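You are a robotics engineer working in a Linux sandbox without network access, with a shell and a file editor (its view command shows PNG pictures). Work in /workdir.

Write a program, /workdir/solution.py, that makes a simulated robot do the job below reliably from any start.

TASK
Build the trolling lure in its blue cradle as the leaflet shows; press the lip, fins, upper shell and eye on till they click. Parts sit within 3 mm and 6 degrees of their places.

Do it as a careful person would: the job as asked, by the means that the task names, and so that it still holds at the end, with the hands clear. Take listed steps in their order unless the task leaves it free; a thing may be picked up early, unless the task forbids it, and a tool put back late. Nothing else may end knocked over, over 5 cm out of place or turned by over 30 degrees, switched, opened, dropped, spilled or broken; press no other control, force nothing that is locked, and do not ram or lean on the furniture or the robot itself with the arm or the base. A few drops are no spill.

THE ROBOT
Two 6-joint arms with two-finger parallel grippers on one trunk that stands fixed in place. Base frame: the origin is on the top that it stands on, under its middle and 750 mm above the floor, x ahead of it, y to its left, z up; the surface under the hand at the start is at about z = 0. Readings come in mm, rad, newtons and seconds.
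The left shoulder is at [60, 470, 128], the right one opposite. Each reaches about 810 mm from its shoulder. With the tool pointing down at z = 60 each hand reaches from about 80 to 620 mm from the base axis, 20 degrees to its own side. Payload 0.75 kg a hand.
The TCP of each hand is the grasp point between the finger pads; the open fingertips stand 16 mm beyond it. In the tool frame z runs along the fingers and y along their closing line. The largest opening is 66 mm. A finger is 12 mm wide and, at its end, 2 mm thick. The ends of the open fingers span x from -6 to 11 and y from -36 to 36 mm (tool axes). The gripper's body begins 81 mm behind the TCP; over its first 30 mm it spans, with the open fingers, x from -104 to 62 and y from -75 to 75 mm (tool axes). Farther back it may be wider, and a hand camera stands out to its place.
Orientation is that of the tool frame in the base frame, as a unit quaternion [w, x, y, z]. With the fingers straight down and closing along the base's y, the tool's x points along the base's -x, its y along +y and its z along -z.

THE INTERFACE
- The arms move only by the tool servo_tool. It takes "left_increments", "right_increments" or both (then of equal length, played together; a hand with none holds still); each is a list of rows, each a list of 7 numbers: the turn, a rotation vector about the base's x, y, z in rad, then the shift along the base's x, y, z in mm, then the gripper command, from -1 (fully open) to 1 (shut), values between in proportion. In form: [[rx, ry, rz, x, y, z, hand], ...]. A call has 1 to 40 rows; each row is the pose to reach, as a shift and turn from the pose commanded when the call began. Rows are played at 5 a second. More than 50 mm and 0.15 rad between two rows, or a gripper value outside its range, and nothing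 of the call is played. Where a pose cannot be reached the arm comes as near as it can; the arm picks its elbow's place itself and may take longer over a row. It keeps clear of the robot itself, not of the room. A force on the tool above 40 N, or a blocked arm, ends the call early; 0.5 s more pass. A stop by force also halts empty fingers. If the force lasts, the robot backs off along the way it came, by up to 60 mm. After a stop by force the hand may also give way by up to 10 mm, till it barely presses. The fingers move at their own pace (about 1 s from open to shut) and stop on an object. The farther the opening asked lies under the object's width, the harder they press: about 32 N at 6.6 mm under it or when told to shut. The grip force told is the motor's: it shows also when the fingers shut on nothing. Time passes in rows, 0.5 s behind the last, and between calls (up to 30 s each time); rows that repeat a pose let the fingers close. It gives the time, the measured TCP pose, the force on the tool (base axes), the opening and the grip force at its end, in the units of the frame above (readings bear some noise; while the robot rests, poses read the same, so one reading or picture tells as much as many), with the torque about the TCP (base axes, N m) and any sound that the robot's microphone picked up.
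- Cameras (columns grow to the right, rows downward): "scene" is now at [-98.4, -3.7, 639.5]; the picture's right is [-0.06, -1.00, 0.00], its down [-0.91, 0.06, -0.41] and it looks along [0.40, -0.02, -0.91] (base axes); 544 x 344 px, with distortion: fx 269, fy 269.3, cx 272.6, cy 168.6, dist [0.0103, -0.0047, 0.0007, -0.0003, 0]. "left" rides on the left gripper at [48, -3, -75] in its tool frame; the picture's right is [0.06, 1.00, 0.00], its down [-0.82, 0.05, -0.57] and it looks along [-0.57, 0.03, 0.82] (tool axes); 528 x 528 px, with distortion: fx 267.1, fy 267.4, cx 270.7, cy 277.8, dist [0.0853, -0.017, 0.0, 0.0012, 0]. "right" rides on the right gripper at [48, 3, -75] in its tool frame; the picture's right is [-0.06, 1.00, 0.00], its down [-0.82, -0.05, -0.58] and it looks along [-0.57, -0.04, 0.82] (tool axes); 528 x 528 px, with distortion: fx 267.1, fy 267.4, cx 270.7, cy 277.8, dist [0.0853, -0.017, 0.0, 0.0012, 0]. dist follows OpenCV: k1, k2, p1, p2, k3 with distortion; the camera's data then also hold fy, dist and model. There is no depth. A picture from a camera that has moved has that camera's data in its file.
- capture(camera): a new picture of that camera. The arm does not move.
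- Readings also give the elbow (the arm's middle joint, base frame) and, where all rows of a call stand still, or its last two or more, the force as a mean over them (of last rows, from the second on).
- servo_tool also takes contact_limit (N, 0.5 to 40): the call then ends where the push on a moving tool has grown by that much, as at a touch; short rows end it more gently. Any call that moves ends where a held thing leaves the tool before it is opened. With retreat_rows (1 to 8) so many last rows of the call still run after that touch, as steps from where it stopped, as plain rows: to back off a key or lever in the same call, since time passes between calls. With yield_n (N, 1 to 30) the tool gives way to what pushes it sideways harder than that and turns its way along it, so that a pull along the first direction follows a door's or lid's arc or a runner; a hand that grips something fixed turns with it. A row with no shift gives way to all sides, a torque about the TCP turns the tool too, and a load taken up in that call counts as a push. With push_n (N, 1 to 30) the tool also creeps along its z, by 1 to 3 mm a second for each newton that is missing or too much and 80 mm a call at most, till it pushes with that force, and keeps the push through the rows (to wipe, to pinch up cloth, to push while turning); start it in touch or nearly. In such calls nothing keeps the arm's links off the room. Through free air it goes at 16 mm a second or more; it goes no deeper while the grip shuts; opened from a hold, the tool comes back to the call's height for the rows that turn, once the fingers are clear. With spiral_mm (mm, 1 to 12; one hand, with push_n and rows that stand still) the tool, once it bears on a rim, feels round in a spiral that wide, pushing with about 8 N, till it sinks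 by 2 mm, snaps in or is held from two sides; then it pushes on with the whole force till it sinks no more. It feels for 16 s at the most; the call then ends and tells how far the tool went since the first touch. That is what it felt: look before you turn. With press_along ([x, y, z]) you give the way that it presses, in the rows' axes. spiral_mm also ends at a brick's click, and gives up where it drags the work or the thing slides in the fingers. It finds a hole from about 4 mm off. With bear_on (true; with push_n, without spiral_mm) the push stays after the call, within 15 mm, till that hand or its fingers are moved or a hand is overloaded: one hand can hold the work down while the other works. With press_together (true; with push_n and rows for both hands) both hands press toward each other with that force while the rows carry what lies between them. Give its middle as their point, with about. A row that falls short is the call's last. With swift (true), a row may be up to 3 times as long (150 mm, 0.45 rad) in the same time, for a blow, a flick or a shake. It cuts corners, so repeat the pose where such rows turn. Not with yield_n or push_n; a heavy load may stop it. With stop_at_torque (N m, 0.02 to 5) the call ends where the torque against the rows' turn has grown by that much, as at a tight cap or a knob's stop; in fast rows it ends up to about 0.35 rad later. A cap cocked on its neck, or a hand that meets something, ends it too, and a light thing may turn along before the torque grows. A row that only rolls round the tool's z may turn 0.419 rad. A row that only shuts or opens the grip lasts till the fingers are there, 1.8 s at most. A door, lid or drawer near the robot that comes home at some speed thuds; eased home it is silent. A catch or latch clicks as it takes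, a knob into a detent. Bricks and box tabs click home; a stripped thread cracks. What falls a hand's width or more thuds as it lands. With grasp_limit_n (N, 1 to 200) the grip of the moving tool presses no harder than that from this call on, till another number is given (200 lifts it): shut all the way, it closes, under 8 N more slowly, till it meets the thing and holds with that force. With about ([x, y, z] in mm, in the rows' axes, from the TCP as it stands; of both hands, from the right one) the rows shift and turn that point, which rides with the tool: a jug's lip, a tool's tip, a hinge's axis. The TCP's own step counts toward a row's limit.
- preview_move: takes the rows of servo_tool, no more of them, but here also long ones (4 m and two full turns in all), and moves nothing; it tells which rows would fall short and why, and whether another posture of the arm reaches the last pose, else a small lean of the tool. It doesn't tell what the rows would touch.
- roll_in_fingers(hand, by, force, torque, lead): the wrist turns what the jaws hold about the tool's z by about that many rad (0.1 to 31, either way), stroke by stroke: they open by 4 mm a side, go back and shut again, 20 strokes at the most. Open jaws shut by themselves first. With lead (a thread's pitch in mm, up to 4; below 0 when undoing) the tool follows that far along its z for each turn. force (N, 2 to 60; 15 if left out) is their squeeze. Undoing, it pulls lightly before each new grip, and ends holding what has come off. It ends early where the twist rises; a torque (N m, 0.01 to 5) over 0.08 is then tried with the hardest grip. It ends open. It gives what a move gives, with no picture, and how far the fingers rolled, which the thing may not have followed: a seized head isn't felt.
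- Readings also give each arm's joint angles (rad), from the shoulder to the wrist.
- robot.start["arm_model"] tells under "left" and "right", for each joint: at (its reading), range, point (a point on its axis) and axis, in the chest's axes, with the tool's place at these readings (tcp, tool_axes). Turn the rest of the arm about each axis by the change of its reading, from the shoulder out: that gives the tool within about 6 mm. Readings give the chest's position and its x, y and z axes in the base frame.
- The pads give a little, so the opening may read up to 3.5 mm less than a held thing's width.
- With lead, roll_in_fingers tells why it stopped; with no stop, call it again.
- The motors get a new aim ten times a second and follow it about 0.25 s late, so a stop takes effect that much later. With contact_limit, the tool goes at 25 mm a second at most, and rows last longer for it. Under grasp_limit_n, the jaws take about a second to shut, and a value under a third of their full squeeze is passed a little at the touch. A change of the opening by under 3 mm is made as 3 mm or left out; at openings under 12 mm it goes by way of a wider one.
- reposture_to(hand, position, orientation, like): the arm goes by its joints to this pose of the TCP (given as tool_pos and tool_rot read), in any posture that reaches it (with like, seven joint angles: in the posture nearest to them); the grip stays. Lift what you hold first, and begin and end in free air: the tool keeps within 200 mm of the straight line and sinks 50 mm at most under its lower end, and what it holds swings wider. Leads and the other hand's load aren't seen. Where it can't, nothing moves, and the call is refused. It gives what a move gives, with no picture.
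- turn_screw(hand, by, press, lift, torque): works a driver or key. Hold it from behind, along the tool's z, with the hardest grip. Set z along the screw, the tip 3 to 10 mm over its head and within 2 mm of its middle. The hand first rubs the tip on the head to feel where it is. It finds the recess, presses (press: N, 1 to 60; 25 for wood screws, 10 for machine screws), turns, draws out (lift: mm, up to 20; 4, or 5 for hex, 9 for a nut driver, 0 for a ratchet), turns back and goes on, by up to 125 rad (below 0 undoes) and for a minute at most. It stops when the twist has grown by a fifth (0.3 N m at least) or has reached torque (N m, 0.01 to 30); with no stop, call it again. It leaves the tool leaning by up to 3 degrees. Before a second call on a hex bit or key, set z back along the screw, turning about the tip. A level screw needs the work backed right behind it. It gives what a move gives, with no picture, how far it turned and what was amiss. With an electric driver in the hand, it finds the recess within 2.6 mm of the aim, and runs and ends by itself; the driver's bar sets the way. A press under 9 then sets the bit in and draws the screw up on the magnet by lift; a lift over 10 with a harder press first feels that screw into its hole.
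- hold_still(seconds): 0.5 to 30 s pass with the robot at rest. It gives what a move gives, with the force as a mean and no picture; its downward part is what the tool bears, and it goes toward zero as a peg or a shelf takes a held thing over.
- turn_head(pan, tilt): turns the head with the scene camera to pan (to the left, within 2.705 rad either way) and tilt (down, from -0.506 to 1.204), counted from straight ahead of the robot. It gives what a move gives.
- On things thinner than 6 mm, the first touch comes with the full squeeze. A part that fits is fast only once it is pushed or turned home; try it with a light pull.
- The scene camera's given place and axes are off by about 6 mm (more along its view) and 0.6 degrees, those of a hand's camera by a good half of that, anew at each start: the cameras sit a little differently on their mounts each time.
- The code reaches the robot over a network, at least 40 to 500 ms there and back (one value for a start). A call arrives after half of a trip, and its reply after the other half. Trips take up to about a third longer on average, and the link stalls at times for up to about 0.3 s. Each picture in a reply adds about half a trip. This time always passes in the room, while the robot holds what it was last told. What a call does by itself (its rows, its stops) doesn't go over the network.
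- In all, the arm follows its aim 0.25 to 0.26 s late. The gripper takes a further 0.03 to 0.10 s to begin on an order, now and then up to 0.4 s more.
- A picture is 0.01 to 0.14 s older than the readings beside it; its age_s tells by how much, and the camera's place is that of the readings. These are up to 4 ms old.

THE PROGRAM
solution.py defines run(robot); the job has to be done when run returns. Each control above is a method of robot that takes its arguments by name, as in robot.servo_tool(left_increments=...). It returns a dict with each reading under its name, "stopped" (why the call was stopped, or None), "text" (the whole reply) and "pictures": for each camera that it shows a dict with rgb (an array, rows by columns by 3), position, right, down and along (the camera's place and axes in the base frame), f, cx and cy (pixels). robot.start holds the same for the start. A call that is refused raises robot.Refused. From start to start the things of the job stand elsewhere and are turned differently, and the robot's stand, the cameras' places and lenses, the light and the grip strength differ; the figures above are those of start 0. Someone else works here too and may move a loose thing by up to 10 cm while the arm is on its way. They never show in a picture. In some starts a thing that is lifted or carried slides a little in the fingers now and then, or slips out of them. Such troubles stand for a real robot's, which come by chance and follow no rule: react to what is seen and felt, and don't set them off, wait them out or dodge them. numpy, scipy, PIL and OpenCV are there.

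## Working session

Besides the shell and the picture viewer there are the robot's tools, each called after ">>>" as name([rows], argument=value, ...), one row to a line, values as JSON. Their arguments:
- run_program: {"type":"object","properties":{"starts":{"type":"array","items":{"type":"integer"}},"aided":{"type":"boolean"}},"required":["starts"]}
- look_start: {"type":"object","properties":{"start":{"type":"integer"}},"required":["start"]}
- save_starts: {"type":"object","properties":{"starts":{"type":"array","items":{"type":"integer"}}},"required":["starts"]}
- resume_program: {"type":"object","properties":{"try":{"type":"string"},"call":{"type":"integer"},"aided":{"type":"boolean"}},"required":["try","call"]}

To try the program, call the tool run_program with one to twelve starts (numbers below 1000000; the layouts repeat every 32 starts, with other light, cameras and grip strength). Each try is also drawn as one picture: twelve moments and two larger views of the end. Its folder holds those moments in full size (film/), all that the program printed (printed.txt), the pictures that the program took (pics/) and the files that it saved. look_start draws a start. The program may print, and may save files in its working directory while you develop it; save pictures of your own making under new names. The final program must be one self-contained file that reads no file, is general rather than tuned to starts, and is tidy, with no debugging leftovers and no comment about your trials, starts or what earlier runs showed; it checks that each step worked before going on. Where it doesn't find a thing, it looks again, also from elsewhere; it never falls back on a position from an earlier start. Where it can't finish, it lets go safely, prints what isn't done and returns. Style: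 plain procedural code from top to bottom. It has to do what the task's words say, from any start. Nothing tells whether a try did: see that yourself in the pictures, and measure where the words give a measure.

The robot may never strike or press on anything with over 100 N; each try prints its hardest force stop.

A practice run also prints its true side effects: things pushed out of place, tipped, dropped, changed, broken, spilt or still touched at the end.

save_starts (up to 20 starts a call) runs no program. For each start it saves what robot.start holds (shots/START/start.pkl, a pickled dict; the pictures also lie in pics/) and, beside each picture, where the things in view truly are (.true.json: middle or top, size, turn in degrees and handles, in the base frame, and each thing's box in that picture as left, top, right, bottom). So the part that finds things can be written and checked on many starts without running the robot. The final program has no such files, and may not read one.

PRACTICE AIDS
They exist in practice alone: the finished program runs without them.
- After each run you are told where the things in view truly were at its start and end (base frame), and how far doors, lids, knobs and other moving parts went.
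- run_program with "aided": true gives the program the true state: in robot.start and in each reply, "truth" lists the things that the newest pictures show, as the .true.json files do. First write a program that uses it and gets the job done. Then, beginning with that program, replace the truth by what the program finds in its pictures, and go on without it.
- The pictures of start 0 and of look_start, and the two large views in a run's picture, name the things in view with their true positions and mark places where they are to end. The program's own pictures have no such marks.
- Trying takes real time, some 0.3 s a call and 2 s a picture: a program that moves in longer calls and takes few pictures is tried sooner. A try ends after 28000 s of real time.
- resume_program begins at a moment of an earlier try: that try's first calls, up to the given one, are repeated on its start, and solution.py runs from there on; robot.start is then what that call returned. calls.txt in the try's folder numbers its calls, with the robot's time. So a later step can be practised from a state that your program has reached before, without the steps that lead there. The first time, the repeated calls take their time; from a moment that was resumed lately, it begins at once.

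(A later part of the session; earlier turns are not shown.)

```bash
cd /workdir; cat src/c_sight.py src/d_parts.py
```

```text
# ---------------------------------------------------------------- the kit's fixed parts

BRIGHT, DARK, LINE, EITHER = 1, -1, 0, 2      # what an edge has on its inner side
MAT_HALF, MAT_TOP = np.array([145.0, 310.0]), 10.0
# Flat tops as x, y, length along x, length along y, height.
PLATE = (-72, 3, 83.5, 245.5, 21.7)
HOLDERS = ([(-105, y, 23, 23, 16) for y in (270, 220)] + [(-53, y, 21, 21, 16) for y in (270, 220)]
           + [(8, y, 18.6, 18.6, 20.8) for y in (270, 220, 170)] + [(22, y, 17, 18, 20.3) for y in (100, 38, -24)]
           + [(28, -120.8, 14, 38, 21.8), (28, -150.8, 14, 14, 24), (28, -231.7, 12, 12, 20)]
           + [(x, y, 16, 16, 22.5) for x, y in ((-24, -260.7), (-75, -197.3), (-105, -262.6))]
           + [(x, y, 12, 12, 18) for x, y in ((-45, -257.6), (-55, -189.8), (-105, -237.7))])
POSTS = ([(-71, y, 12, 6, 41.5) for y in (111.5, -107.4)]
         + [(-72 + side * out, y, 7, 8, 40) for y, out in ((78, 26.1), (24, 30), (-36, 25.7), (-88, 17.3))
            for side in (-1, 1)])


def kit_edges():
    """Points on the kit's edges: place, outward direction, brighter side (0: a line), warm or cold."""
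    rows = []
    tops = ([(top, 1, 1) for top in HOLDERS] + [(top, 1, 0) for top in POSTS]
            + [(PLATE, 1, -1), ((0, 0, *2 * MAT_HALF, MAT_TOP), -1, 0)])
    for (x, y, *size, z), bright, warm in tops:
        for axis in (0, 1):
            length = size[1 - axis]
            for along in np.linspace(-1, 1, int(max(3, min(length / 3, length / 8 + 6)))) * (length / 2 - 1.8):
                for out in (np.eye(3)[axis], -np.eye(3)[axis]):
                    rows.append([*(x, y, z) + out * size[axis] / 2 + along * np.eye(3)[1 - axis], *out, bright, warm])
    for x in np.arange(-135, 140, 20):
        for y in np.arange(-290, 300, 20):
            if abs(x - PLATE[0]) > 50 or abs(y - PLATE[1]) > 135:
                rows += [[x, y + 10, MAT_TOP, 1, 0, 0, 0, 0], [x + 10, y, MAT_TOP, 0, 1, 0, 0, 0]]
    rows = np.array(rows)
    return rows[:, :3], rows[:, 3:6], rows[:, 6], rows[:, 7]


KIT_POINTS, KIT_OUTWARD, KIT_BRIGHT, KIT_WARM = kit_edges()


# ---------------------------------------------------------------- pictures

def picture_pose(picture):
    u, _, v = np.linalg.svd(np.array([picture['right'], picture['down'], picture['along']], float).T)
    return pose(picture['position'], u @ v)


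def make_view(picture, T):
    rgb = np.asarray(picture['rgb'])
    return {'rgb': rgb, 'pose': T, 'free': np.ones(rgb.shape[:2], np.uint8),
            'smooth': cv2.GaussianBlur(rgb.astype(np.uint16) * 64, (0, 0), 0.7),
            'focal': np.array([picture['f'], picture.get('fy', picture['f'])]),
            'centre': np.array([picture['cx'], picture['cy']]),
            'dist': np.array(picture.get('dist', [0.0] * 5), float)}


def project(view, points, T=None):
    seen = carry(inverse(view['pose'] if T is None else T), points)
    x, y = (seen[..., k] / np.maximum(seen[..., 2], 1.0) for k in (0, 1))
    r2 = np.minimum(x * x + y * y, 3.0)
    k1, k2, p1, p2, k3 = view['dist']
    radial = 1 + r2 * (k1 + r2 * (k2 + r2 * k3))
    return np.stack([x * radial + 2 * p1 * x * y + p2 * (r2 + 2 * x * x),
                     y * radial + 2 * p2 * x * y + p1 * (r2 + 2 * y * y)], -1) * view['focal'] + view['centre']


def rays(view, pixels):
    flat = (np.asarray(pixels, float).reshape(-1, 1, 2) - view['centre']) / view['focal']
    flat = cv2.undistortPoints(flat, np.eye(3), view['dist']).reshape(-1, 2)
    return unit(np.c_[flat, np.ones(len(flat))]) @ view['pose'][:3, :3].T


def on_level(view, pixels, height):
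    eye, along = view['pose'][:3, 3], rays(view, pixels)
    return eye + along * ((height - eye[2]) / np.minimum(along[:, 2], -1e-3))[:, None]


def sample(image, pixels, smooth=True):
    """The image at these pixels, and zero outside it."""
    flat = pixels.astype(np.float32).reshape(-1, 2)
    grid = np.resize(flat, (len(flat) // 1024 + 1, 1024, 2))
    values = cv2.remap(image, grid, None, cv2.INTER_LINEAR if smooth else cv2.INTER_NEAREST)
    return values.reshape(-1, *image.shape[2:])[:len(flat)].reshape(pixels.shape[:-1] + image.shape[2:])


def image_normals(view, points, along, outward):
    """Where edge points show, and the direction across the edge in the picture, pointing outward."""
    at, ahead, out = (project(view, points + step) for step in (0, 0.2 * along, 0.2 * outward))
    normal = unit((ahead - at)[:, ::-1] * [1, -1])
    return at, normal * np.where((normal * (out - at)).sum(1) < 0, -1, 1)[:, None]


def colours(view, pixels):
    return sample(view['smooth'], pixels) / np.float32(64)


def contrast(inside, outside, bright, tint):
    """How well the colours on two sides suit a kind of edge. Without a tint the strongest channel counts."""
    step = inside.max(-1) - outside.max(-1) if tint is None else (inside - outside) @ np.float32(tint)
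    return np.where(bright == EITHER, np.sqrt(np.square(inside - outside).mean(-1)), step * bright)


def find_edges(view, at, normal, bright, reach, tint=None):
    """The nearest strong edges or lines across the given pixels, and how much each counts."""
    steps = np.arange(-reach - 2.5, reach + 2.51, 0.5)
    aside = normal[:, ::-1] * [1, -1] * np.where(bright == LINE, 4.0, 1.0)[:, None]
    profile = sum(colours(view, (at + k * aside)[:, None] + steps[:, None] * normal[:, None])
                  for k in (-1, -0.5, 0, 0.5, 1)) / 5
    profile *= 60 / (profile.mean((1, 2), keepdims=True) + 12)
    value = profile.max(-1)
    strength = np.where(bright[:, None] == LINE, value[:, 4:-4] - (value[:, :-8] + value[:, 8:]) / 2,
                        contrast(profile[:, 2:-6], profile[:, 6:-2], bright[:, None], tint))
    before, here, after = strength[:, :-2], strength[:, 1:-1], strength[:, 2:]
    score = np.where((here >= before) & (here >= after), here, 0) * np.exp(-(steps[5:-5] / reach) ** 2)
    best = np.arange(len(at)), score.argmax(1)
    before, here, after = before[best], here[best], after[best]
    offset = steps[5:-5][best[1]] + np.clip((before - after) / np.minimum(before - 2 * here + after, -1e-6) / 4, -.5, .5)
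    weight = np.where(bright == LINE, np.clip((here - 1) / 6, 0, 0.5) * (here < 25), np.clip((here - 4) / 15, 0, 1))
    return at + normal * offset[:, None], weight * (score[best] > 0)


def fit_camera(view, edges, expected, doubt, reaches):
    """Moves the view till the edges lie on those in its picture; tells how sure that is and the share found."""
    prior = np.linalg.inv(doubt)
    for reach in reaches:
        at, normal = image_normals(view, *edges[:3])
        use = (sample(view['free'], at, False) > 0) & ((edges[3] != LINE) | (reach < 5))
        if use.sum() < 12:
            return np.zeros((6, 6)), 0.0, 0.0
        points, normal, bright = edges[0][use], normal[use], edges[3][use]
        found, weight = find_edges(view, at[use], normal, bright, reach)
        for _ in range(3):
            miss, J = slopes(lambda d: ((project(view, points, nudged(view['pose'], d)) - found) * normal).sum(-1),
                             np.zeros(6), POSE_NOISE / 10)
            W = weight / (1 + (4 * miss / reach) ** 2) ** 2 * 8 / reach
            H = J.T @ (J * W[:, None])
            view['pose'] = nudged(view['pose'], -np.linalg.solve(
                H + prior, J.T @ (W * miss) + prior @ gap(expected, view['pose'])))
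    agree = (weight / (1 + (miss / 0.7) ** 2))[bright != LINE].sum()
    return H, agree, agree / max((bright != LINE).sum(), 1)


def rough_camera_poses(view, count=6):
    """Turns of the camera that bring the wooden and blue edges near those in the picture."""
    at, normal = image_normals(view, KIT_POINTS, np.cross(UP, KIT_OUTWARD), KIT_OUTWARD)
    use = (KIT_WARM != 0) & (np.abs(at - view['centre']).max(1) < 290)
    warmth = cv2.GaussianBlur(view['rgb'][..., 0].astype(np.float32) - view['rgb'][..., 2], (0, 0), 3)
    rise = np.dstack([cv2.Sobel(warmth, cv2.CV_32F, *k) * view['free'] for k in ((1, 0), (0, 1))])
    J = slopes(lambda d: project(view, KIT_POINTS[use], view['pose'] @ pose(R=turn(d))), np.zeros(3), np.full(3, .01))[1]
    angles = np.radians(np.arange(-8.8, 8.9, 0.8))
    turns = np.stack(np.meshgrid(angles, angles, angles[1::2]), -1).reshape(-1, 3)
    fall = -(sample(rise, at[use] + np.einsum('nca,ka->knc', J, turns), False) * normal[use]).sum(-1)
    score = np.tanh(fall * KIT_WARM[use] / 25).sum(1)
    best = []
    for _ in range(count):
        best.append(turns[score.argmax()])
        score[np.abs(turns - best[-1]).max(1) < 0.03] = -np.inf
    return view['pose'] @ pose(R=turn(best))


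def loosened(certainty):
    """The certainty of a camera's pose, allowing for what no model of the arm holds."""
    noise = np.diag(POSE_NOISE ** 2)
    return np.linalg.inv(np.linalg.inv(certainty + np.linalg.inv(noise) / 1e4) + noise)


def look(robot, hand):
    """A picture of the hand's camera with its true pose. Each one improves the arm's calibration."""
    arm = ARMS[hand]
    picture = robot.capture(camera=hand)['pictures'][hand]
    reading = forward(hand, arm['q'])
    reading[:3, 3] = picture['position'] - reading[:3, :3] @ (arm['mount'][:3, 3] + FINGER_ENDS)
    q = backward(hand, reading)
    expected = lens_pose(hand, q, arm['calibration'])
    view = make_view(picture, expected)
    view['hand'], view['tool'] = hand, inverse(nudged(arm['mount'], arm['calibration'][15:21]))
    mask_fingers(view, arm['width'])
    J = slopes(lambda c: gap(expected, lens_pose(hand, q, c)), arm['calibration'], CALIBRATION_SPREAD / 100)[1]
    doubt = J @ arm['doubt'] @ J.T + np.diag(POSE_NOISE ** 2)
    edges = KIT_POINTS, np.cross(UP, KIT_OUTWARD), KIT_OUTWARD, KIT_BRIGHT
    blur = np.sqrt(np.trace(doubt[:3, :3]) + np.trace(doubt[3:, 3:]) / expected[2, 3] ** 2) * view['focal'][0]
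    fits = []
    for start in [expected] + (list(rough_camera_poses(view)) if blur > 6 else []):
        view['pose'] = start
        reaches = (12, 8, 5, 3, 2) if blur > 3 else (4, 3, 2)
        fits.append((*fit_camera(view, edges, expected, doubt, reaches), view['pose']))
    certainty, agree, view['share'], view['pose'] = max(fits, key=lambda fit: fit[1])
    if blur > 3 and (agree < 50 or view['share'] < 0.45):
        view['pose'] = expected
    elif agree > 15:
        arm['sightings'].append((q, view['pose'], loosened(certainty)))
        calibrate(hand)
    return view


def mask_fingers(view, width):
    """Leaves out of the view's free part what the camera's own fingers hide, and the picture's rim."""
    view['free'][:6] = view['free'][-6:] = view['free'][:, :6] = view['free'][:, -6:] = 0
    for side in (1, -1):
        for block in FINGER_BLOCKS:
            corners = project(view, (block + [0, width / 2, 0]) * [1, side, 1], inverse(view['tool']))
            hull = cv2.convexHull(np.clip(corners, -3000, 3000).astype(np.int32))
            cv2.fillConvexPoly(view['free'], hull, 0)
            cv2.polylines(view['free'], [hull], True, 0, 8 if ARMS[view['hand']]['mount certainty'].any() else 30)


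FINGER_BLOCKS = [np.vstack([box((-5.3, 5.5), (0, 1), 0), box((-24, 16.5), (5, 24), -53)]),
                 box((-28, 20), (6, 85), (-53, -80))]


def finger_edges(width):
    """The fingers' outline as their own camera sees it."""
    rows = []
    for side in (1, -1):
        rows += [[5.5 + .207 * back, side * (width / 2 - .7 + .432 * back), -back, .207, side * .432, -1, 1, side, 0]
                 for back in np.arange(3, 32, 2)]
        if width > 8:
            rows += [[-5.25 - .349 * back, side * (width / 2 + .098 * back), -back, -.349, 0, -1, 0, -side, 0]
                     for back in np.arange(2, 36, 3)]
            rows += [[x, side * width / 2, 0, 1, 0, 0, 0, -side, 0] for x in np.arange(-4, 4, 1.5)]
    rows = np.array(rows)
    return rows[:, :3], rows[:, 3:6], rows[:, 6:], -np.ones(len(rows))


def measure_fingers(view, hand):
    """Learns from a picture of the empty fingers where their camera sits; tells the share of them found."""
    arm = ARMS[hand]
    expected = inverse(view['tool'])
    doubt = arm['doubt'][15:21, 15:21] + np.diag(POSE_NOISE ** 2)
    view = dict(view, pose=expected, free=np.ones_like(view['free']))
    certainty, _, share = fit_camera(view, finger_edges(arm['width']), expected, doubt, (10, 6, 4, 3, 2))
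    if share > 0.5:
        certainty = loosened(certainty)
        total = arm['mount certainty'] + certainty
        arm['mount error'] += np.linalg.solve(total, certainty @ (gap(arm['mount'], view['pose']) - arm['mount error']))
        arm['mount certainty'] = total
        calibrate(hand)
    return share


def find_mat(picture):
    """The mat's pose in the base frame, from the blue cradle in a scene picture, or None."""
    view = make_view(picture, picture_pose(picture))
    xs, ys = np.arange(-50, 700, 2.0), np.arange(-500, 500, 2.0)
    ground = np.stack([*np.meshgrid(xs, ys, indexing='ij'), np.full((len(xs), len(ys)), PLATE[4])], -1)
    rgb = sample(view['rgb'], project(view, ground.reshape(-1, 3))).reshape(ground.shape).astype(np.float32)
    blue = cv2.GaussianBlur((rgb[..., 2] - rgb[..., 0]) / (rgb.sum(2) + 30), (0, 0), 1)
    blue -= np.median(blue[rgb.sum(2) > 0])
    fits = []
    for level in (0.06, 0.09, 0.12, 0.15):
        mask = cv2.morphologyEx((blue > level).astype(np.uint8), cv2.MORPH_CLOSE, np.ones((7, 7)))
        for outline in cv2.findContours(mask, cv2.RETR_EXTERNAL, cv2.CHAIN_APPROX_SIMPLE)[0]:
            (column, row), size, angle = cv2.minAreaRect(outline)
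            fits.append((np.abs(2 * np.sort(size) - PLATE[2:4]).sum(), row, column, angle + 90 * (size[1] > size[0])))
    if not fits or min(fits)[0] > 35:
        return None
    _, row, column, angle = min(fits)
    yaw = -np.radians((angle + 90) % 180 - 90)
    return pose((xs[0] + 2 * row, ys[0] + 2 * column, 0), spin(2, yaw)) @ pose((-PLATE[0], -PLATE[1], 0))


# ---------------------------------------------------------------- the parts
#
# A part is a union of convex pieces, given by their corners. The lure's frame lies in the middle of
# the face between its shells, with y toward the nose and x toward the back.

def prism(corners, half):
    return np.array([(x, y, z) for x, y in corners for z in (-half, half)], float)


def lathe(profile, count=20):
    """A body of revolution about z from (radius, height) pairs."""
    angle = np.arange(count) * 2 * np.pi / count
    grow = 2 / (1 + np.cos(np.pi / count))
    return np.vstack([np.c_[grow * r * np.cos(angle), grow * r * np.sin(angle), np.full(count, z)] for r, z in profile])


def circle(x, y, z, radius, bright):
    angle = np.arange(16) * np.pi / 8
    out = np.c_[np.cos(angle), np.sin(angle), 0 * angle]
    return np.c_[[x, y, z] + radius * out, out, np.full(16, bright)]


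def border(corners, z, bright):
    """Edge points round a counter-clockwise polygon."""
    rows = []
    for a, b in zip(np.array(corners, float), np.roll(corners, -1, 0)):
        count = int(np.linalg.norm(b - a) / 4) + 1
        rows += [[*a + (b - a) * (k + 0.5) / count, z, *unit([b[1] - a[1], a[0] - b[0], 0]), bright]
                 for k in range(count)]
    return np.array(rows)


SHELL_WIDTHS = [(-106.2, 11.1), (-79, 16.4), (-54, 20.7), (-29, 24.3), (-10, 26.1), (10, 26.9), (34, 27.4), (52, 26.8),
                (66, 25.6), (81, 22.3), (93, 17.9), (101, 12.8), (106.2, 8.3)]
SHELL_RIM = [(w, y) for y, w in SHELL_WIDTHS] + [(-w, y) for y, w in SHELL_WIDTHS[::-1]]


def on_dome(x, y):
    """The point of the upper shell's outside over (x, y)."""
    width = np.interp(y, *np.transpose(SHELL_WIDTHS))
    rise = np.maximum(1 - np.abs(x / (width - 0.6)) ** 2.8, 0) ** (1 / 2.8)
    return np.stack(np.broadcast_arrays(x, y, rise * (0.68 * width + 0.5)), -1)


ACROSS = np.outer((-1, 1), (1, .997, .98, .95, .9, .82, .72, .6, .45, .27, .1)).ravel()
DOME = np.vstack([on_dome((w - 0.6) * ACROSS, y) for y, w in SHELL_WIDTHS])


def stripe_marks():
    """The edges of the upper shell's black stripes."""
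    rows = []
    for centre, width in ((-80.3, 9.8), (-57, 10), (-31.5, 10.1), (-4, 10.5), (23.5, 10.6), (48.9, 10.7)):
        x = np.interp(centre + 2, *np.transpose(SHELL_WIDTHS)) * np.array([-.72, -.6, -.2, 0, .3, .6])
        for side, bend in ((-1, (4.9, 3.7, .8, 0, -1.25, -3.2)), (1, (-1.4, -.9, -.1, 0, .15, .2))):
            y = centre + side * width / 2 + np.array(bend)
            outward = side * unit(np.c_[-np.gradient(y, x), 1 + 0 * x, 0 * x])
            rows.append(np.c_[on_dome(x, y), outward, np.full(len(x), DARK)])
    return np.vstack(rows)


SEATS = {
    'lead': [pose((-10, 40, 0)), pose((-10, 16, 0))],
    'brass': [pose((-9, -8, 0)), pose((-7, -30, 0))],
    'ball': [pose((11, y, 0)) for y in (60, 34, 8)],
    'swivel': [pose((2, 90, 0)), pose((-11, 64, 0), spin(2, np.pi / 2)), pose((-5, -52, 0), spin(2, np.pi / 2))],
    'lip': [pose((-9, 83, 0), spin(2, np.radians(40)))],
    'belly fin': [pose((-5, -74, 0))], 'back fin': [pose((13, -24, 0))], 'tail fin': [pose((0, -95, 0))],
    'upper shell': [pose()], 'eye': [pose((6, 80, 16))]}
HOLES = {'lead': 6.7, 'brass': 5.7, 'ball': 7.0, 'belly fin': 4.7, 'back fin': 4.7, 'tail fin': 4.7}
PEG = lathe([(3.7, -6), (4.5, -5.2), (4.5, 5.2), (3.7, 6)])
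LIP_PADDLE = [(7, 16.5), (15.8, 24.5), (17.4, 36), (17.2, 41), (15, 45.6), (11.5, 48.4), (7, 49.5)]
TAIL_HALF = [(0, -13.3), (4.6, -13.3), (18.3, -33.3), (18.9, -35.5), (17.8, -38.2), (14.8, -39.6), (0, -35.8)]
RED, GREEN, YELLOW, GREY = (1, -1, 0), (-.8, 1.3, -.5), (.5, .5, -1), (.33, .34, .33)
# pieces; the mix of colours that sets the part off, and its side of the outline; edges on its top
SHAPES = {
    'lower shell': ([DOME * [1, 1, -1]], GREY, None, np.vstack(
        [border(SHELL_RIM, 0, BRIGHT)] + [circle(*T[:3, 3], r, DARK) for kind, r in HOLES.items() for T in SEATS[kind]]
        + [border(carry(T, box((-5.3, 5.3), (-6.4, 6.4), 0))[[0, 1, 3, 2], :2], 0, DARK) for T in SEATS['swivel']]
        + [border(carry(SEATS['lip'][0], box((-1.7, 1.7), (-.2, 13), 0))[[0, 1, 3, 2], :2], 0, DARK)])),
    'upper shell': ([DOME], YELLOW, BRIGHT, np.vstack([stripe_marks(), circle(6, 80, 16, 3.2, EITHER)])),
    'lead': ([lathe([(5.4, -11), (6.5, -9.9), (6.5, 9.9), (5.4, 11)])], GREY, EITHER, circle(0, 0, 11, 5.4, BRIGHT)),
    'brass': ([lathe([(4.5, -10), (5.5, -9), (5.5, 9), (4.5, 10)])], YELLOW, BRIGHT, circle(0, 0, 10, 4.5, EITHER)),
    'ball': ([lathe([(6.04 * np.sin(a), 6.04 * np.cos(a)) for a in np.linspace(0, np.pi, 11)])], GREY, EITHER, None),
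    'swivel': ([lathe([(3.6, -6), (4.7, -4), (5, 0), (4.7, 4), (3.6, 6)]) @ spin(0, np.pi / 2),
                lathe([(1.2, 6), (1.2, 18)], 8) @ spin(0, np.pi / 2),
                lathe([(5, -1), (5.7, -.7), (6, 0), (5.7, .7), (5, 1)]) + [0, 23, 0]], GREY, EITHER,
               circle(0, 23, 0, 4, EITHER)),
    'lip': ([box((-1.5, 1.5), (0, 17), (-7, 7)),
             np.array([(x, y, side * z) for z, y in LIP_PADDLE for side in (-1, 1) for x in (-1.5, 1.5)])],
            GREY, EITHER, None),
    'belly fin': ([PEG, box((-14.5, 0), (-4.5, 4.5), (-1.5, 1.5)),
                   prism([(-15.5, 7.2), (-11.3, -19.5), (-21.5, -21), (-23.5, -20.1), (-30.4, -8.5), (-30.8, -5.5),
                          (-29.4, -3.4)], 1.5)], RED, BRIGHT, None),
    'back fin': ([PEG, box((0, 14), (-4.5, 4.5), (-1.5, 1.5)),
                  prism([(14.9, 23.7), (30.5, 15.7), (32.5, 13.7), (33.2, 11), (25.3, -22.8), (23.7, -25.6), (21, -27),
                         (10.5, -29.9)], 1.5)], GREEN, BRIGHT, None),
    'tail fin': ([PEG, box((-4.5, 4.5), (-14, 0), (-1.5, 1.5)), prism(TAIL_HALF, 1.5),
                  prism(TAIL_HALF, 1.5) * [-1, 1, 1]], RED, BRIGHT, None),
    'eye': ([lathe([(6.4, 0), (7, 1), (7, 4.5), (6, 7), (4, 8.5), (0, 9.3)]), lathe([(3, -5), (3, 0)])],
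            YELLOW, BRIGHT, circle(0, 0, 8.8, 3.2, DARK))}


def silhouette(kind, view, T):
    """Points of the part on its outline in a view, with their pixels, outward normals and kinds of edge."""
    pieces, _, bright, marks = SHAPES[kind]
    points, at, normal, hulls, owner = [], [], [], [], []
    for number, piece in enumerate(pieces if bright else []):
        pixels = project(view, carry(T, piece))
        order = cv2.convexHull(pixels.astype(np.float32), returnPoints=False).ravel()
        order = np.append(order, order[0])
        sides = np.diff(pixels[order], axis=0)
        length = np.r_[0, np.cumsum(np.linalg.norm(sides, axis=1))]
        count = int(np.clip(length[-1] / 3, 12, 120))
        walk = np.interp((np.arange(count) + 0.5) / count * length[-1], length, np.arange(len(length)))
        side, share = walk.astype(int), (walk % 1)[:, None]
        outward = unit(sides[:, ::-1] * [1, -1])
        points.append(piece[order[side]] * (1 - share) + piece[order[side + 1]] * share)
        normal.append(outward[side])
        owner.append(np.full(count, number))
        hulls.append((outward, (outward * pixels[order[:-1]]).sum(1)))
    rows = np.zeros((0, 8))
    if bright:
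        points, normal, owner = np.vstack(points), np.vstack(normal), np.concatenate(owner)
        at = project(view, carry(T, points))
        shown = np.all([((at + 1.5 * normal) @ outward.T - level).max(1) > 0 for outward, level in hulls], axis=0)
        rows = np.c_[points, at, normal, np.full(len(at), bright)][shown]
    if marks is not None and unit(view['pose'][:3, 3] - T[:3, 3]) @ T[:3, 2] > 0.25:
        outward = marks[:, 3:6] @ T[:3, :3].T
        at, normal = image_normals(view, carry(T, marks[:, :3]), np.cross(T[:3, 2], outward), outward)
        rows = np.vstack([rows, np.c_[marks[:, :3], at, normal, marks[:, 6]]])
    rows = rows[sample(view['free'], rows[:, 3:5], False) > 0]
    return rows[:, :3], rows[:, 3:5], rows[:, 5:7], rows[:, 7]


def fit_part(kind, views, T, spread, reaches=(6, 4, 3, 2, 2), expected=None):
    """The part's pose that best fits its edges in the views, and the share of them that was found.

    spread tells how far it may be from the expected pose: about and along the mat's axes, or as a covariance."""
    expected = T if expected is None else expected
    prior = np.linalg.inv(np.diag(np.square(spread)) if np.ndim(spread) == 1 else spread)
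    share = 0.0
    for reach in reaches:
        terms = []
        for view in views:
            points, at, normal, bright = silhouette(kind, view, T)
            if len(points) > 3:
                terms.append((view, points, normal, *find_edges(view, at, normal, bright, reach, SHAPES[kind][1])))
        if not terms:
            return T, 0.0
        weight = np.concatenate([term[4] for term in terms])
        for _ in range(2):
            miss, J = slopes(lambda d: np.hstack([
                ((project(view, carry(displaced(T, d), points)) - found) * normal).sum(-1)
                for view, points, normal, found, _ in terms]), np.zeros(6), POSE_NOISE / 10)
            W = weight / (1 + (3 * miss / reach) ** 2) ** 2 * 4 / reach ** 2
            T = displaced(T, -np.linalg.solve(J.T @ (J * W[:, None]) + prior,
                                              J.T @ (W * miss) + prior @ displacement(expected, T)))
        share = (weight / (1 + (miss / 0.9) ** 2)).mean()
    return T, share
```

```bash
cd /workdir; cat src/e_room.py src/f_finding.py
```

```text
# ---------------------------------------------------------------- keeping clear

MAP_CORNER, MAP_SIZE = np.array([-450, -700]), (950, 1400)
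RIBS = [(-72, y, 2 * out + 7, 8, 40) for y, out in ((78, 26.1), (24, 30), (-36, 25.7), (-88, 17.3))]
STANDS = [(100, 197, 64, 8, 27), (100, 68, 56, 8, 27), (100, -70, 68, 8, 20), (100, -190, 68, 8, 20)]
LEAFLET_HALF = 210
BODY = np.vstack([box(np.linspace(-35, 30, 4), np.linspace(-75, 75, 7), (-97, -130)),
                  box(np.linspace(-108, -50, 4), (-30, 0, 30), (-97, -135)), box(-72, (-52, 52), -97),
                  box((40, 62), (-25, 0, 25), (-82, -120)), box((-50, 50), (-50, 50), -200)])
WORLD = {}
PARTS = []


def surface_points(piece, spacing=1.0):
    """Points spread over a convex piece."""
    points = []
    for corners in piece[ConvexHull(piece).simplices]:
        steps = np.linspace(0, 1, int(np.ptp(corners, axis=0).max() / spacing) + 2)
        a, b = (grid.ravel() for grid in np.meshgrid(steps, steps))
        points.append(np.c_[a, b, 1 - a - b][a + b < 1.001] @ corners)
    points = np.vstack(points)
    return points[np.unique((points / spacing).round(), axis=0, return_index=True)[1]]


CLOUDS = {kind: np.vstack([surface_points(piece, 0.8) for piece in shape[0]]) for kind, shape in SHAPES.items()}


def cells(points):
    index = np.clip((points[..., :2] - MAP_CORNER).round().astype(int), 0, np.array(MAP_SIZE) - 1)
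    return index[..., 0], index[..., 1]


def map_room(base, leaflet=pose((160, 0, 0)), half=290):
    """The heights of all that is fixed: the kit, the leaflet, the feet of the arms and of the camera's post."""
    x, y = np.meshgrid(*[np.arange(n) + c for n, c in zip(MAP_SIZE, MAP_CORNER)], indexing='ij')
    ground = np.zeros(MAP_SIZE, np.float32)
    for a, b, length, width, top in [(0, 0, *2 * MAT_HALF, MAT_TOP), PLATE] + HOLDERS + STANDS + RIBS + POSTS:
        ground[(abs(x - a) <= length / 2) & (abs(y - b) <= width / 2)] = top
    table = np.dstack([x, y, 0 * x])
    x, y, _ = np.moveaxis(carry(inverse(leaflet), table), -1, 0)
    walls = np.clip(1.9 * x, 0, 270) * (abs(y) < half) * (x < 200)
    x, y, _ = np.moveaxis(carry(inverse(base), table), -1, 0)
    post = np.clip(2.5 * (40 - x), 0, 600) * (abs(y) < 36)
    walls = np.max([walls, post, 12 * (np.hypot(x + 6, y) < 54)], axis=0)
    for arm in ARMS.values():
        away = np.hypot(x - arm['shoulder'][0], y - arm['shoulder'][1])
        walls = np.maximum(walls, np.select([away < 80, away < 120], [200, 30]))
    WORLD['ground'], WORLD['walls'] = ground, walls.astype(np.float32)


def height_map(without=()):
    heights = np.maximum(WORLD['ground'], WORLD['walls'])
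    for part in PARTS:
        if part['pose'] is not None and not any(part is other for other in without):
            points = carry(part['pose'], CLOUDS[part['kind']])
            np.maximum.at(heights, cells(points), points[:, 2])
    return heights


def widened(heights, by):
    return cv2.dilate(heights, cv2.getStructuringElement(cv2.MORPH_ELLIPSE, (2 * by + 1, 2 * by + 1)))


def finger_points(width, backs=(0, 2, 4, 7, 10, 14, 19, 25, 32, 41, 53, 75)):
    return np.vstack([box(np.linspace(-5.2 - .35 * back, 5.4 + .2 * back, 5),
                          np.outer((-1, 1), width / 2 + np.array([.1 * back, .5 + .28 * back, 1 + .45 * back])), -back)
                      for back in backs])


def clearance(heights, T, points):
    """How high the lowest of the points that ride with T stays over the map."""
    points = carry(T, points)
    return (points[..., 2] - heights[cells(points)]).min(-1)


def hand_points(hand):
    """The hand with what it holds."""
    points = [BODY, finger_points(ARMS[hand]['width'], (0, 10, 25, 50))]
    return np.vstack(points + [carry(part['in hand'], CLOUDS[part['kind']][::40]) for part in PARTS if part['hand'] == hand])


def follow(robot, hand, goal, pace=40.0):
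    """Goes to these joint angles evenly."""
    arm = ARMS[hand]
    while True:
        aim = arm['q'] + arm['slack']
        end = goal + np.clip(arm['slack'] + 3 * (goal - arm['q']), -FRICTION_BAND, FRICTION_BAND)
        path = forward(hand, np.linspace(aim, end, 21))
        steps = np.abs(displacement(path[:-1], path[1:])).reshape(-1, 2, 3)
        count = int(25 * (np.linalg.norm(steps, axis=2) / [0.14, pace]).max()) + 2
        share = np.arange(1, count + 1) / count
        share = (share - 0.25 * np.sin(2 * np.pi * share) / (2 * np.pi))[:38, None]
        reply = play(robot, hand, forward(hand, aim + share * (end - aim)), 2)
        if reply['stopped'] or count <= 38:
            return reply


def raised(hand, T, by):
    return np.clip(joints_for(hand, shifted(T, by * UP)), JOINT_LOW, JOINT_HIGH)


def travel(robot, hand, T):
    """Goes to T, by a way over all that stands between."""
    arm = ARMS[hand]
    heights, points, start = widened(height_map(), 12), hand_points(hand), tool(hand)
    for level in np.arange(0, 240, 15):
        ups = [max(level - end[2, 3], 0) for end in (start, T)]
        ends = [raised(hand, end, up) for end, up in zip((start, T), ups)]
        way = true_pose(hand, np.linspace(*ends, 60), arm['calibration'])
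        off_ends = np.minimum(*[np.linalg.norm(displacement(way, way[k]) * ([100] * 3 + [1] * 3), axis=1) for k in (0, -1)])
        if (clearance(heights, way, points) > np.minimum(8 + off_ends / 3, 22)).all():
            break
    if ups[0] > 0:
        follow(robot, hand, ends[0])
    reply = follow(robot, hand, ends[1])
    return follow(robot, hand, raised(hand, T, 0), 25.0) if ups[1] > 0 else reply


def tool_turns(leans):
    """Directions of the tool: straight down and leaning by these degrees to all sides, at all turns about itself."""
    angles = np.radians(np.arange(0, 360, 15))
    leaning = np.vstack([turn(np.radians(lean) * np.c_[np.cos(angles), np.sin(angles), 0 * angles][::2 if lean else 24])
                         for lean in leans])
    return (leaning[:, None] @ spin(2, angles) @ DOWN).reshape(-1, 3, 3)


def effort(hand, T):
    """How unwelcome a pose is to the arm: out of reach, near its limits or leaning."""
    room = joint_room(hand, T)
    return np.where(room > 0, 3 * np.maximum(0.15 - room, 0) / 0.15 + 5 * (1 + T[..., 2, 2]), np.inf)


def way_to(hand, T):
    return np.abs(joints_for(hand, T) - ARMS[hand]['q']) @ [1, 1, 1, .5, .5, .25]


VIEW_TURNS = tool_turns((0, 15, 30, 45))


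def viewpoint(hand, place, distance, along=-UP):
    """A pose from which the hand's camera sees a place clear of its fingers, as nearly along a direction as it can."""
    ray = unit([-0.17, 0, 1])
    T = pose(place, VIEW_TURNS) @ pose(-distance * ray - ARMS[hand]['mount'][:3, 3])
    cost = effort(hand, T) + way_to(hand, T) + 3 * np.linalg.norm(VIEW_TURNS @ ray - unit(along), axis=1)
    cost[clearance(widened(height_map(), 12), T, hand_points(hand)) < 15] = np.inf
    return T[cost.argmin()] if np.isfinite(cost.min()) else None


def park(robot, hand):
    side = 1 if hand == 'left' else -1
    T = ARMS[hand]['base'] @ pose((270, side * 370, 175), spin(2, -side * 0.45) @ DOWN)
    if np.linalg.norm(tool(hand)[:3, 3] - T[:3, 3]) > 30:
        travel(robot, hand, T)


# ---------------------------------------------------------------- finding the parts

# The colours a kind may have, against the mat's grey: log red over green, and log yellow over blue.
HUES = {'belly fin': (.7, 3, .1, 1.05), 'tail fin': (.6, 1.6, .6, 2.5), 'back fin': (-3, -.35, -.2, .8),
        'brass': (-.1, .55, .7, 3), 'eye': (-.1, .55, .7, 3), 'lead': (-.2, .2, -.3, .3), 'ball': (-.2, .25, -.2, .45),
        'swivel': (-.2, .25, -.3, .4), 'lip': (-.3, .15, -.35, .3), 'lower shell': (-.15, .3, -.1, .6),
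        'upper shell': (-.6, 1.2, .8, 4)}
YAWS = spin(2, np.radians(np.arange(0, 360, 15)))
FLIP, ON_SIDE = spin(0, np.pi), spin(1, np.pi / 2)


def on_peg(toward):
    """A fin lies on its peg and on its blade's edge, with either face up."""
    tipped = [turn(0.17 * np.cross(UP, face @ unit(toward))) @ face for face in (np.eye(3), FLIP)]
    return np.vstack([YAWS @ R for R in tipped])


RESTING = {'ball': YAWS[:1], 'lead': np.vstack([YAWS[:1], YAWS[:12] @ ON_SIDE]),
           'brass': np.vstack([YAWS[:1], YAWS[:12] @ ON_SIDE]), 'swivel': YAWS @ spin(0, -0.12),
           'eye': np.vstack([YAWS[:1], [FLIP], YAWS[::2] @ spin(1, 0.75), YAWS[::2] @ spin(1, 2.0)]),
           'lip': np.vstack([YAWS @ ON_SIDE, YAWS]), 'tail fin': on_peg((0, -1, 0))[:24],
           'belly fin': on_peg((-1, -.3, 0)), 'back fin': on_peg((1, 0, 0)),
           'lower shell': np.vstack([YAWS, YAWS @ FLIP]), 'upper shell': np.vstack([YAWS, YAWS @ FLIP])}
# Where the kit's holders take the parts.
HOMES = {'lower shell': [pose((100, 129, 34))], 'upper shell': [pose((100, -140, 20))],
         'lead': [pose((-105, y, 21)) for y in (270, 220)], 'brass': [pose((-53, y, 20)) for y in (270, 220)],
         'ball': [pose((8, y, 24)) for y in (270, 220, 170)],
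         'swivel': [pose((22, y, 23), spin(2, np.pi)) for y in (100, 38, -24)],
         'lip': [pose((28, -157.8, 31))], 'eye': [pose((28, -231.7, 20))]}
SURE = {'lower shell': .45, 'upper shell': .42, 'lead': .36, 'brass': .3, 'ball': .3, 'swivel': .45, 'lip': .42,
        'belly fin': .45, 'back fin': .45, 'tail fin': .45, 'eye': .42}
MIDDLES = {kind: (cloud.min(0) + cloud.max(0)) / 2 for kind, cloud in CLOUDS.items()}
RADII = {kind: np.linalg.norm(cloud - MIDDLES[kind], axis=1).max() for kind, cloud in CLOUDS.items()}


def middle(kind, T):
    return carry(T, MIDDLES[kind][None])[..., 0, :]


def learn_grey(hand, views):
    spots = box(np.arange(-5, 60, 10), np.arange(-300, 300, 10), MAT_TOP)
    found = [colours(view, project(view, spots))[in_sight(view, spots)] for view in views]
    ARMS[hand]['grey'] = np.median(np.log(np.vstack(found) + 6), axis=0)


def in_sight(view, points):
    ahead = unit(points - view['pose'][:3, 3]) @ view['pose'][:3, 2] > 0.55
    return ahead & (sample(view['free'], project(view, points), False) > 0)


def has_hue(kind, view, rgb):
    red, green, blue = np.moveaxis(np.log(rgb + np.float32(6)) - ARMS[view['hand']]['grey'].astype(np.float32), -1, 0)
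    low, high, dull, vivid = HUES[kind]
    return (low < red - green) & (red - green < high) & (dull < (red + green) / 2 - blue) & ((red + green) / 2 - blue < vivid)


def blot(mask, view, points, grow):
    """Clears the mask where the hull of these points shows."""
    if carry(inverse(view['pose']), points)[:, 2].min() > 8:
        hull = cv2.convexHull(np.clip(project(view, points), -3000, 3000).round().astype(np.int32))
        cv2.fillConvexPoly(mask, hull, 0)
        cv2.polylines(mask, [hull], True, 0, grow)


def without(view, parts, grow=3):
    """The view, less what these parts cover."""
    free = view['free'].copy()
    for part in parts:
        for piece in SHAPES[part['kind']][0]:
            blot(free, view, carry(part['pose'], piece), grow)
    return dict(view, free=free)


def kit_blocks():
    """The kit's fixed things, and the rims of the mat and the cradle, as small blocks."""
    tops = [(*top, MAT_TOP) for top in HOLDERS + STANDS + RIBS + POSTS]
    for x, y, length, width, top, bottom in ((*PLATE, MAT_TOP), (0, 0, *2 * MAT_HALF, MAT_TOP, 0)):
        for side in (-.5, .5):
            for k in np.arange(-.45, .5, .1):
                tops += [(x + side * length, y + k * width, 0, width / 10, top, bottom),
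                         (x + k * length, y + side * width, length / 10, 0, top, bottom)]
    return [box((x - a / 2, x + a / 2), (y - b / 2, y + b / 2), heights) for x, y, a, b, *heights in tops]


KIT_BLOCKS = kit_blocks()


def floor_at(places):
    on_plate = (np.abs(places[..., :2] - PLATE[:2]) < np.array(PLATE[2:4]) / 2).all(-1)
    return np.where(on_plate, PLATE[4], MAT_TOP * (np.abs(places[..., :2]) < MAT_HALF).all(-1))


def unexplained(views, kinds, known, spots):
    """For each kind a map over the spots, of its colour or, if it is grey, of edges that nothing known explains."""
    sums, weights = dict.fromkeys(kinds, 0), 0
    for view in views:
        free = without(view, known, 10)['free']
        for block in KIT_BLOCKS:
            blot(free, view, block, 7)
        plain = cv2.morphologyEx(view['smooth'], cv2.MORPH_OPEN, np.ones((3, 3)))
        plain = cv2.GaussianBlur(np.log(plain / np.float32(64) + 12), (0, 0), 0.8)
        edges = np.sqrt((cv2.Sobel(plain, cv2.CV_32F, 1, 0) ** 2 + cv2.Sobel(plain, cv2.CV_32F, 0, 1) ** 2).mean(2)) / 8
        pixels = project(view, spots)
        weight = in_sight(dict(view, free=free), spots) * np.minimum(
            150 / np.linalg.norm(spots - view['pose'][:3, 3], axis=-1), 1) ** 2
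        weights = weights + weight
        for kind in kinds:
            sums[kind] = sums[kind] + weight * (np.clip((sample(edges, pixels) - .015) / .05, 0, 1)
                                                if HUES[kind][0] < 0 < HUES[kind][1] and HUES[kind][2] < 0
                                                else has_hue(kind, view, colours(view, pixels)))
    blurs = {kind: max(RADII[kind] / 6, 2.2) for kind in kinds}
    return {kind: cv2.GaussianBlur(sums[kind], (0, 0), blur) / (cv2.GaussianBlur(weights, (0, 0), blur) + 0.1)
            for kind, blur in blurs.items()}


def best_views(views, place, count=4):
    """The nearest views that show a place, from differing sides."""
    around = place + box((-7, 7), (-7, 7), (0,))
    showing = [view for view in views if in_sight(view, around).sum() >= 3]
    chosen = []
    for view in sorted(showing, key=lambda view: np.linalg.norm(view['pose'][:3, 3] - place)):
        if all(np.linalg.norm(view['pose'][:3, 3] - other['pose'][:3, 3]) > 15 for other in chosen):
            chosen.append(view)
    return chosen[:count]


def slide_over(kind, views, T, shifts):
    """The best of these shifts of a pose, by the edges under its outline, and its score."""
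    total, count = 0, 10
    for view in views:
        _, at, normal, bright = silhouette(kind, view, T)
        every = len(at) // 30 + 1
        at, normal, bright = at[::every], normal[::every], bright[::every]
        moved = at + (project(view, middle(kind, T) + shifts) - project(view, middle(kind, T)[None]))[:, None]
        if len(at):
            apart = 1.5 + RADII[kind] / 20
            inside, outside = colours(view, moved - apart * normal), colours(view, moved + apart * normal)
            step = contrast(inside, outside, bright, SHAPES[kind][1]) * 60 / ((inside + outside).mean(-1) / 2 + 12)
            total, count = total + np.clip(step / 20, -0.3, 1).sum(1), count + len(at)
    return (total.max() / count, shifted(T, shifts[total.argmax()])) if count > 10 else (0.0, T)


def likeness(kind, views, T):
    """The share of the part's body that shows the part's colour."""
    body = carry(T, MIDDLES[kind] + 0.8 * (CLOUDS[kind][::len(CLOUDS[kind]) // 100] - MIDDLES[kind]))
    return np.concatenate([has_hue(kind, view, colours(view, project(view, body))[in_sight(view, body)])
                           for view in views] + [[0]]).mean()


def shine(views, place):
    """How much a highlight stands out on a ball at this place, from 0 to 1."""
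    inner = place + box(*[np.linspace(-2.8, 2.8, 7)] * 3)
    ratios = [0.0]
    for view in views:
        ray = unit(place - view['pose'][:3, 3])
        across = unit(np.cross(ray, (1, 0, 0)))
        rim = place + lathe([(5, 0)]) @ np.array([across, np.cross(ray, across), ray])
        values = [colours(view, project(view, points)).min(-1) + 12 for points in (inner, rim)]
        ratios.append(np.percentile(values[0], 99) / max(np.percentile(values[0], 65), np.percentile(values[1], 80)))
    return np.clip((np.mean(ratios[1:] or ratios) - 1.1) / 0.5, 0, 1)


def tried_at(kind, views, place):
    """The poses in which a part of this kind might lie at a place."""
    size = RADII[kind]
    reach = np.linspace(-1, 1, 7) * max(size / 3, 5.4)
    shifts = box(reach, reach, (0, 6, 12) if 'fin' in kind else (0,))
    tries = []
    for R in RESTING[kind]:
        T = pose(place - R @ MIDDLES[kind], R)
        T[2, 3] = floor_at(place) - (CLOUDS[kind] @ R[2]).min()
        tries.append(slide_over(kind, views, T, shifts))
    tries.sort(key=lambda tried: -tried[0])
    return [T for score, T in tries[:4 if size > 20 else 2] if score > 0.2]


def settled(kind, views, T):
    """A part fitted from a rough pose, with a score for how well the pictures bear it out."""
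    turning = 0.3 if RADII[kind] > 15 else 0.1
    T, share = fit_part(kind, views, T, [turning] * 3 + [6] * 3, (8, 6, 4, 3, 2) if RADII[kind] > 15 else (4, 3, 2, 2))
    if kind == 'ball':
        share = np.sqrt(min(share, 0.5) * shine(views, T[:3, 3]))
    sunk = (floor_at(carry(T, CLOUDS[kind])) - carry(T, CLOUDS[kind])[:, 2]).max()
    score = share * min(likeness(kind, views, T) / 0.4, 1) * (-16 < sunk < 4 or kind == 'swivel' or 'shell' in kind)
    return {'kind': kind, 'pose': T, 'score': score, 'hand': None, 'seat': None}


def candidates(views, kinds, known, around, radius):
    xs, ys = (np.arange(c - r, c + r, 2.0) for c, r in zip(around, radius))
    spots = np.stack([*np.meshgrid(xs, ys, indexing='ij'), np.zeros((len(xs), len(ys)))], -1)
    spots[..., 2] = floor_at(spots) + 8
    open_table = cv2.dilate(WORLD['walls'][cells(spots)], np.ones((7, 7))) == 0
    found = []
    for kind, level in unexplained(views, kinds, known, spots).items():
        level = (level * open_table).astype(np.float32)
        peaks = np.argwhere((level == cv2.dilate(level, np.ones((5, 5)))) & (level > 0.12))
        peaks = peaks[np.argsort(-level[tuple(peaks.T)])][:(25 if RADII[kind] < 15 else 4)]
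        for place in spots[tuple(peaks.T)]:
            near = best_views(views, place)
            found += [settled(kind, near, T) for T in tried_at(kind, near, place)]
    return found


def apart(part, other):
    """Whether two parts can both be where they are said to be."""
    inner = [carry(one['pose'], MIDDLES[one['kind']] + 0.7 * (CLOUDS[one['kind']][::8] - MIDDLES[one['kind']]))[:, :2]
             for one in (part, other)]
    return cKDTree(inner[0]).query(inner[1])[0].min() > 1.5


def missing():
    return {kind: count for kind in SHAPES
            if (count := len(SEATS.get(kind, [0])) - sum(part['kind'] == kind for part in PARTS)) > 0}


def accept(found, least):
    for part in sorted(found, key=lambda part: -part['score']):
        if part['score'] > least * SURE[part['kind']] and part['kind'] in missing() and all(
                apart(part, other) for other in PARTS if other['hand'] is None):
            PARTS.append(part)


def find_parts(views, around=(0, 0), radius=(250, 480)):
    """Adds to the known parts those of the missing ones that these views show."""
    accept([settled(kind, best_views(views, middle(kind, T)), T) for kind in missing() for T in HOMES.get(kind, [])
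            if (np.abs(T[:2, 3] - around) < radius).all()], 1.4)
    for kinds in (('lower shell', 'upper shell'), ('tail fin', 'belly fin', 'back fin', 'eye', 'brass'),
                  ('ball', 'lead'), ('lip', 'swivel')):
        kinds = [kind for kind in kinds if kind in missing()]
        if kinds:
            accept(candidates(views, kinds, PARTS, around, radius), 1.0)


def find_leaflet(views):
    """The pose of the middle of the leaflet's lower edge, or None."""
    xs, ys = np.arange(130, 220.0), np.arange(-360, 360.0)
    spots = np.stack([*np.meshgrid(xs, ys, indexing='ij'), np.zeros((len(xs), len(ys)))], -1)
    rise, weight = 0, 0.1
    for view in views:
        seen = in_sight(view, spots)
        value = np.log(colours(view, project(view, spots)).mean(-1) + 12)
        step = np.roll(value, -5, 0) - np.roll(value, 1, 0)
        rise, weight = rise + seen * np.clip(step / 0.3, -1, 1), weight + seen
    along = np.r_[np.arange(-206, 207, 4), np.outer((-1, 1), np.arange(216, 260, 4)).ravel()]
    tries = box(np.arange(154, 190), np.arange(-90, 91, 3), np.radians(np.arange(-4, 4.1, 0.5)))
    points = np.dstack([tries[:, 1:2] + along - ys[0], tries[:, :1] - tries[:, 2:] * along - xs[0]])
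    score = (sample((rise / weight).astype(np.float32), points) * np.sign(LEAFLET_HALF - np.abs(along))).mean(1)
    x, y, yaw = tries[score.argmax()]
    return pose((x, y, 0), spin(2, yaw)) if score.max() > 0.3 else None
```

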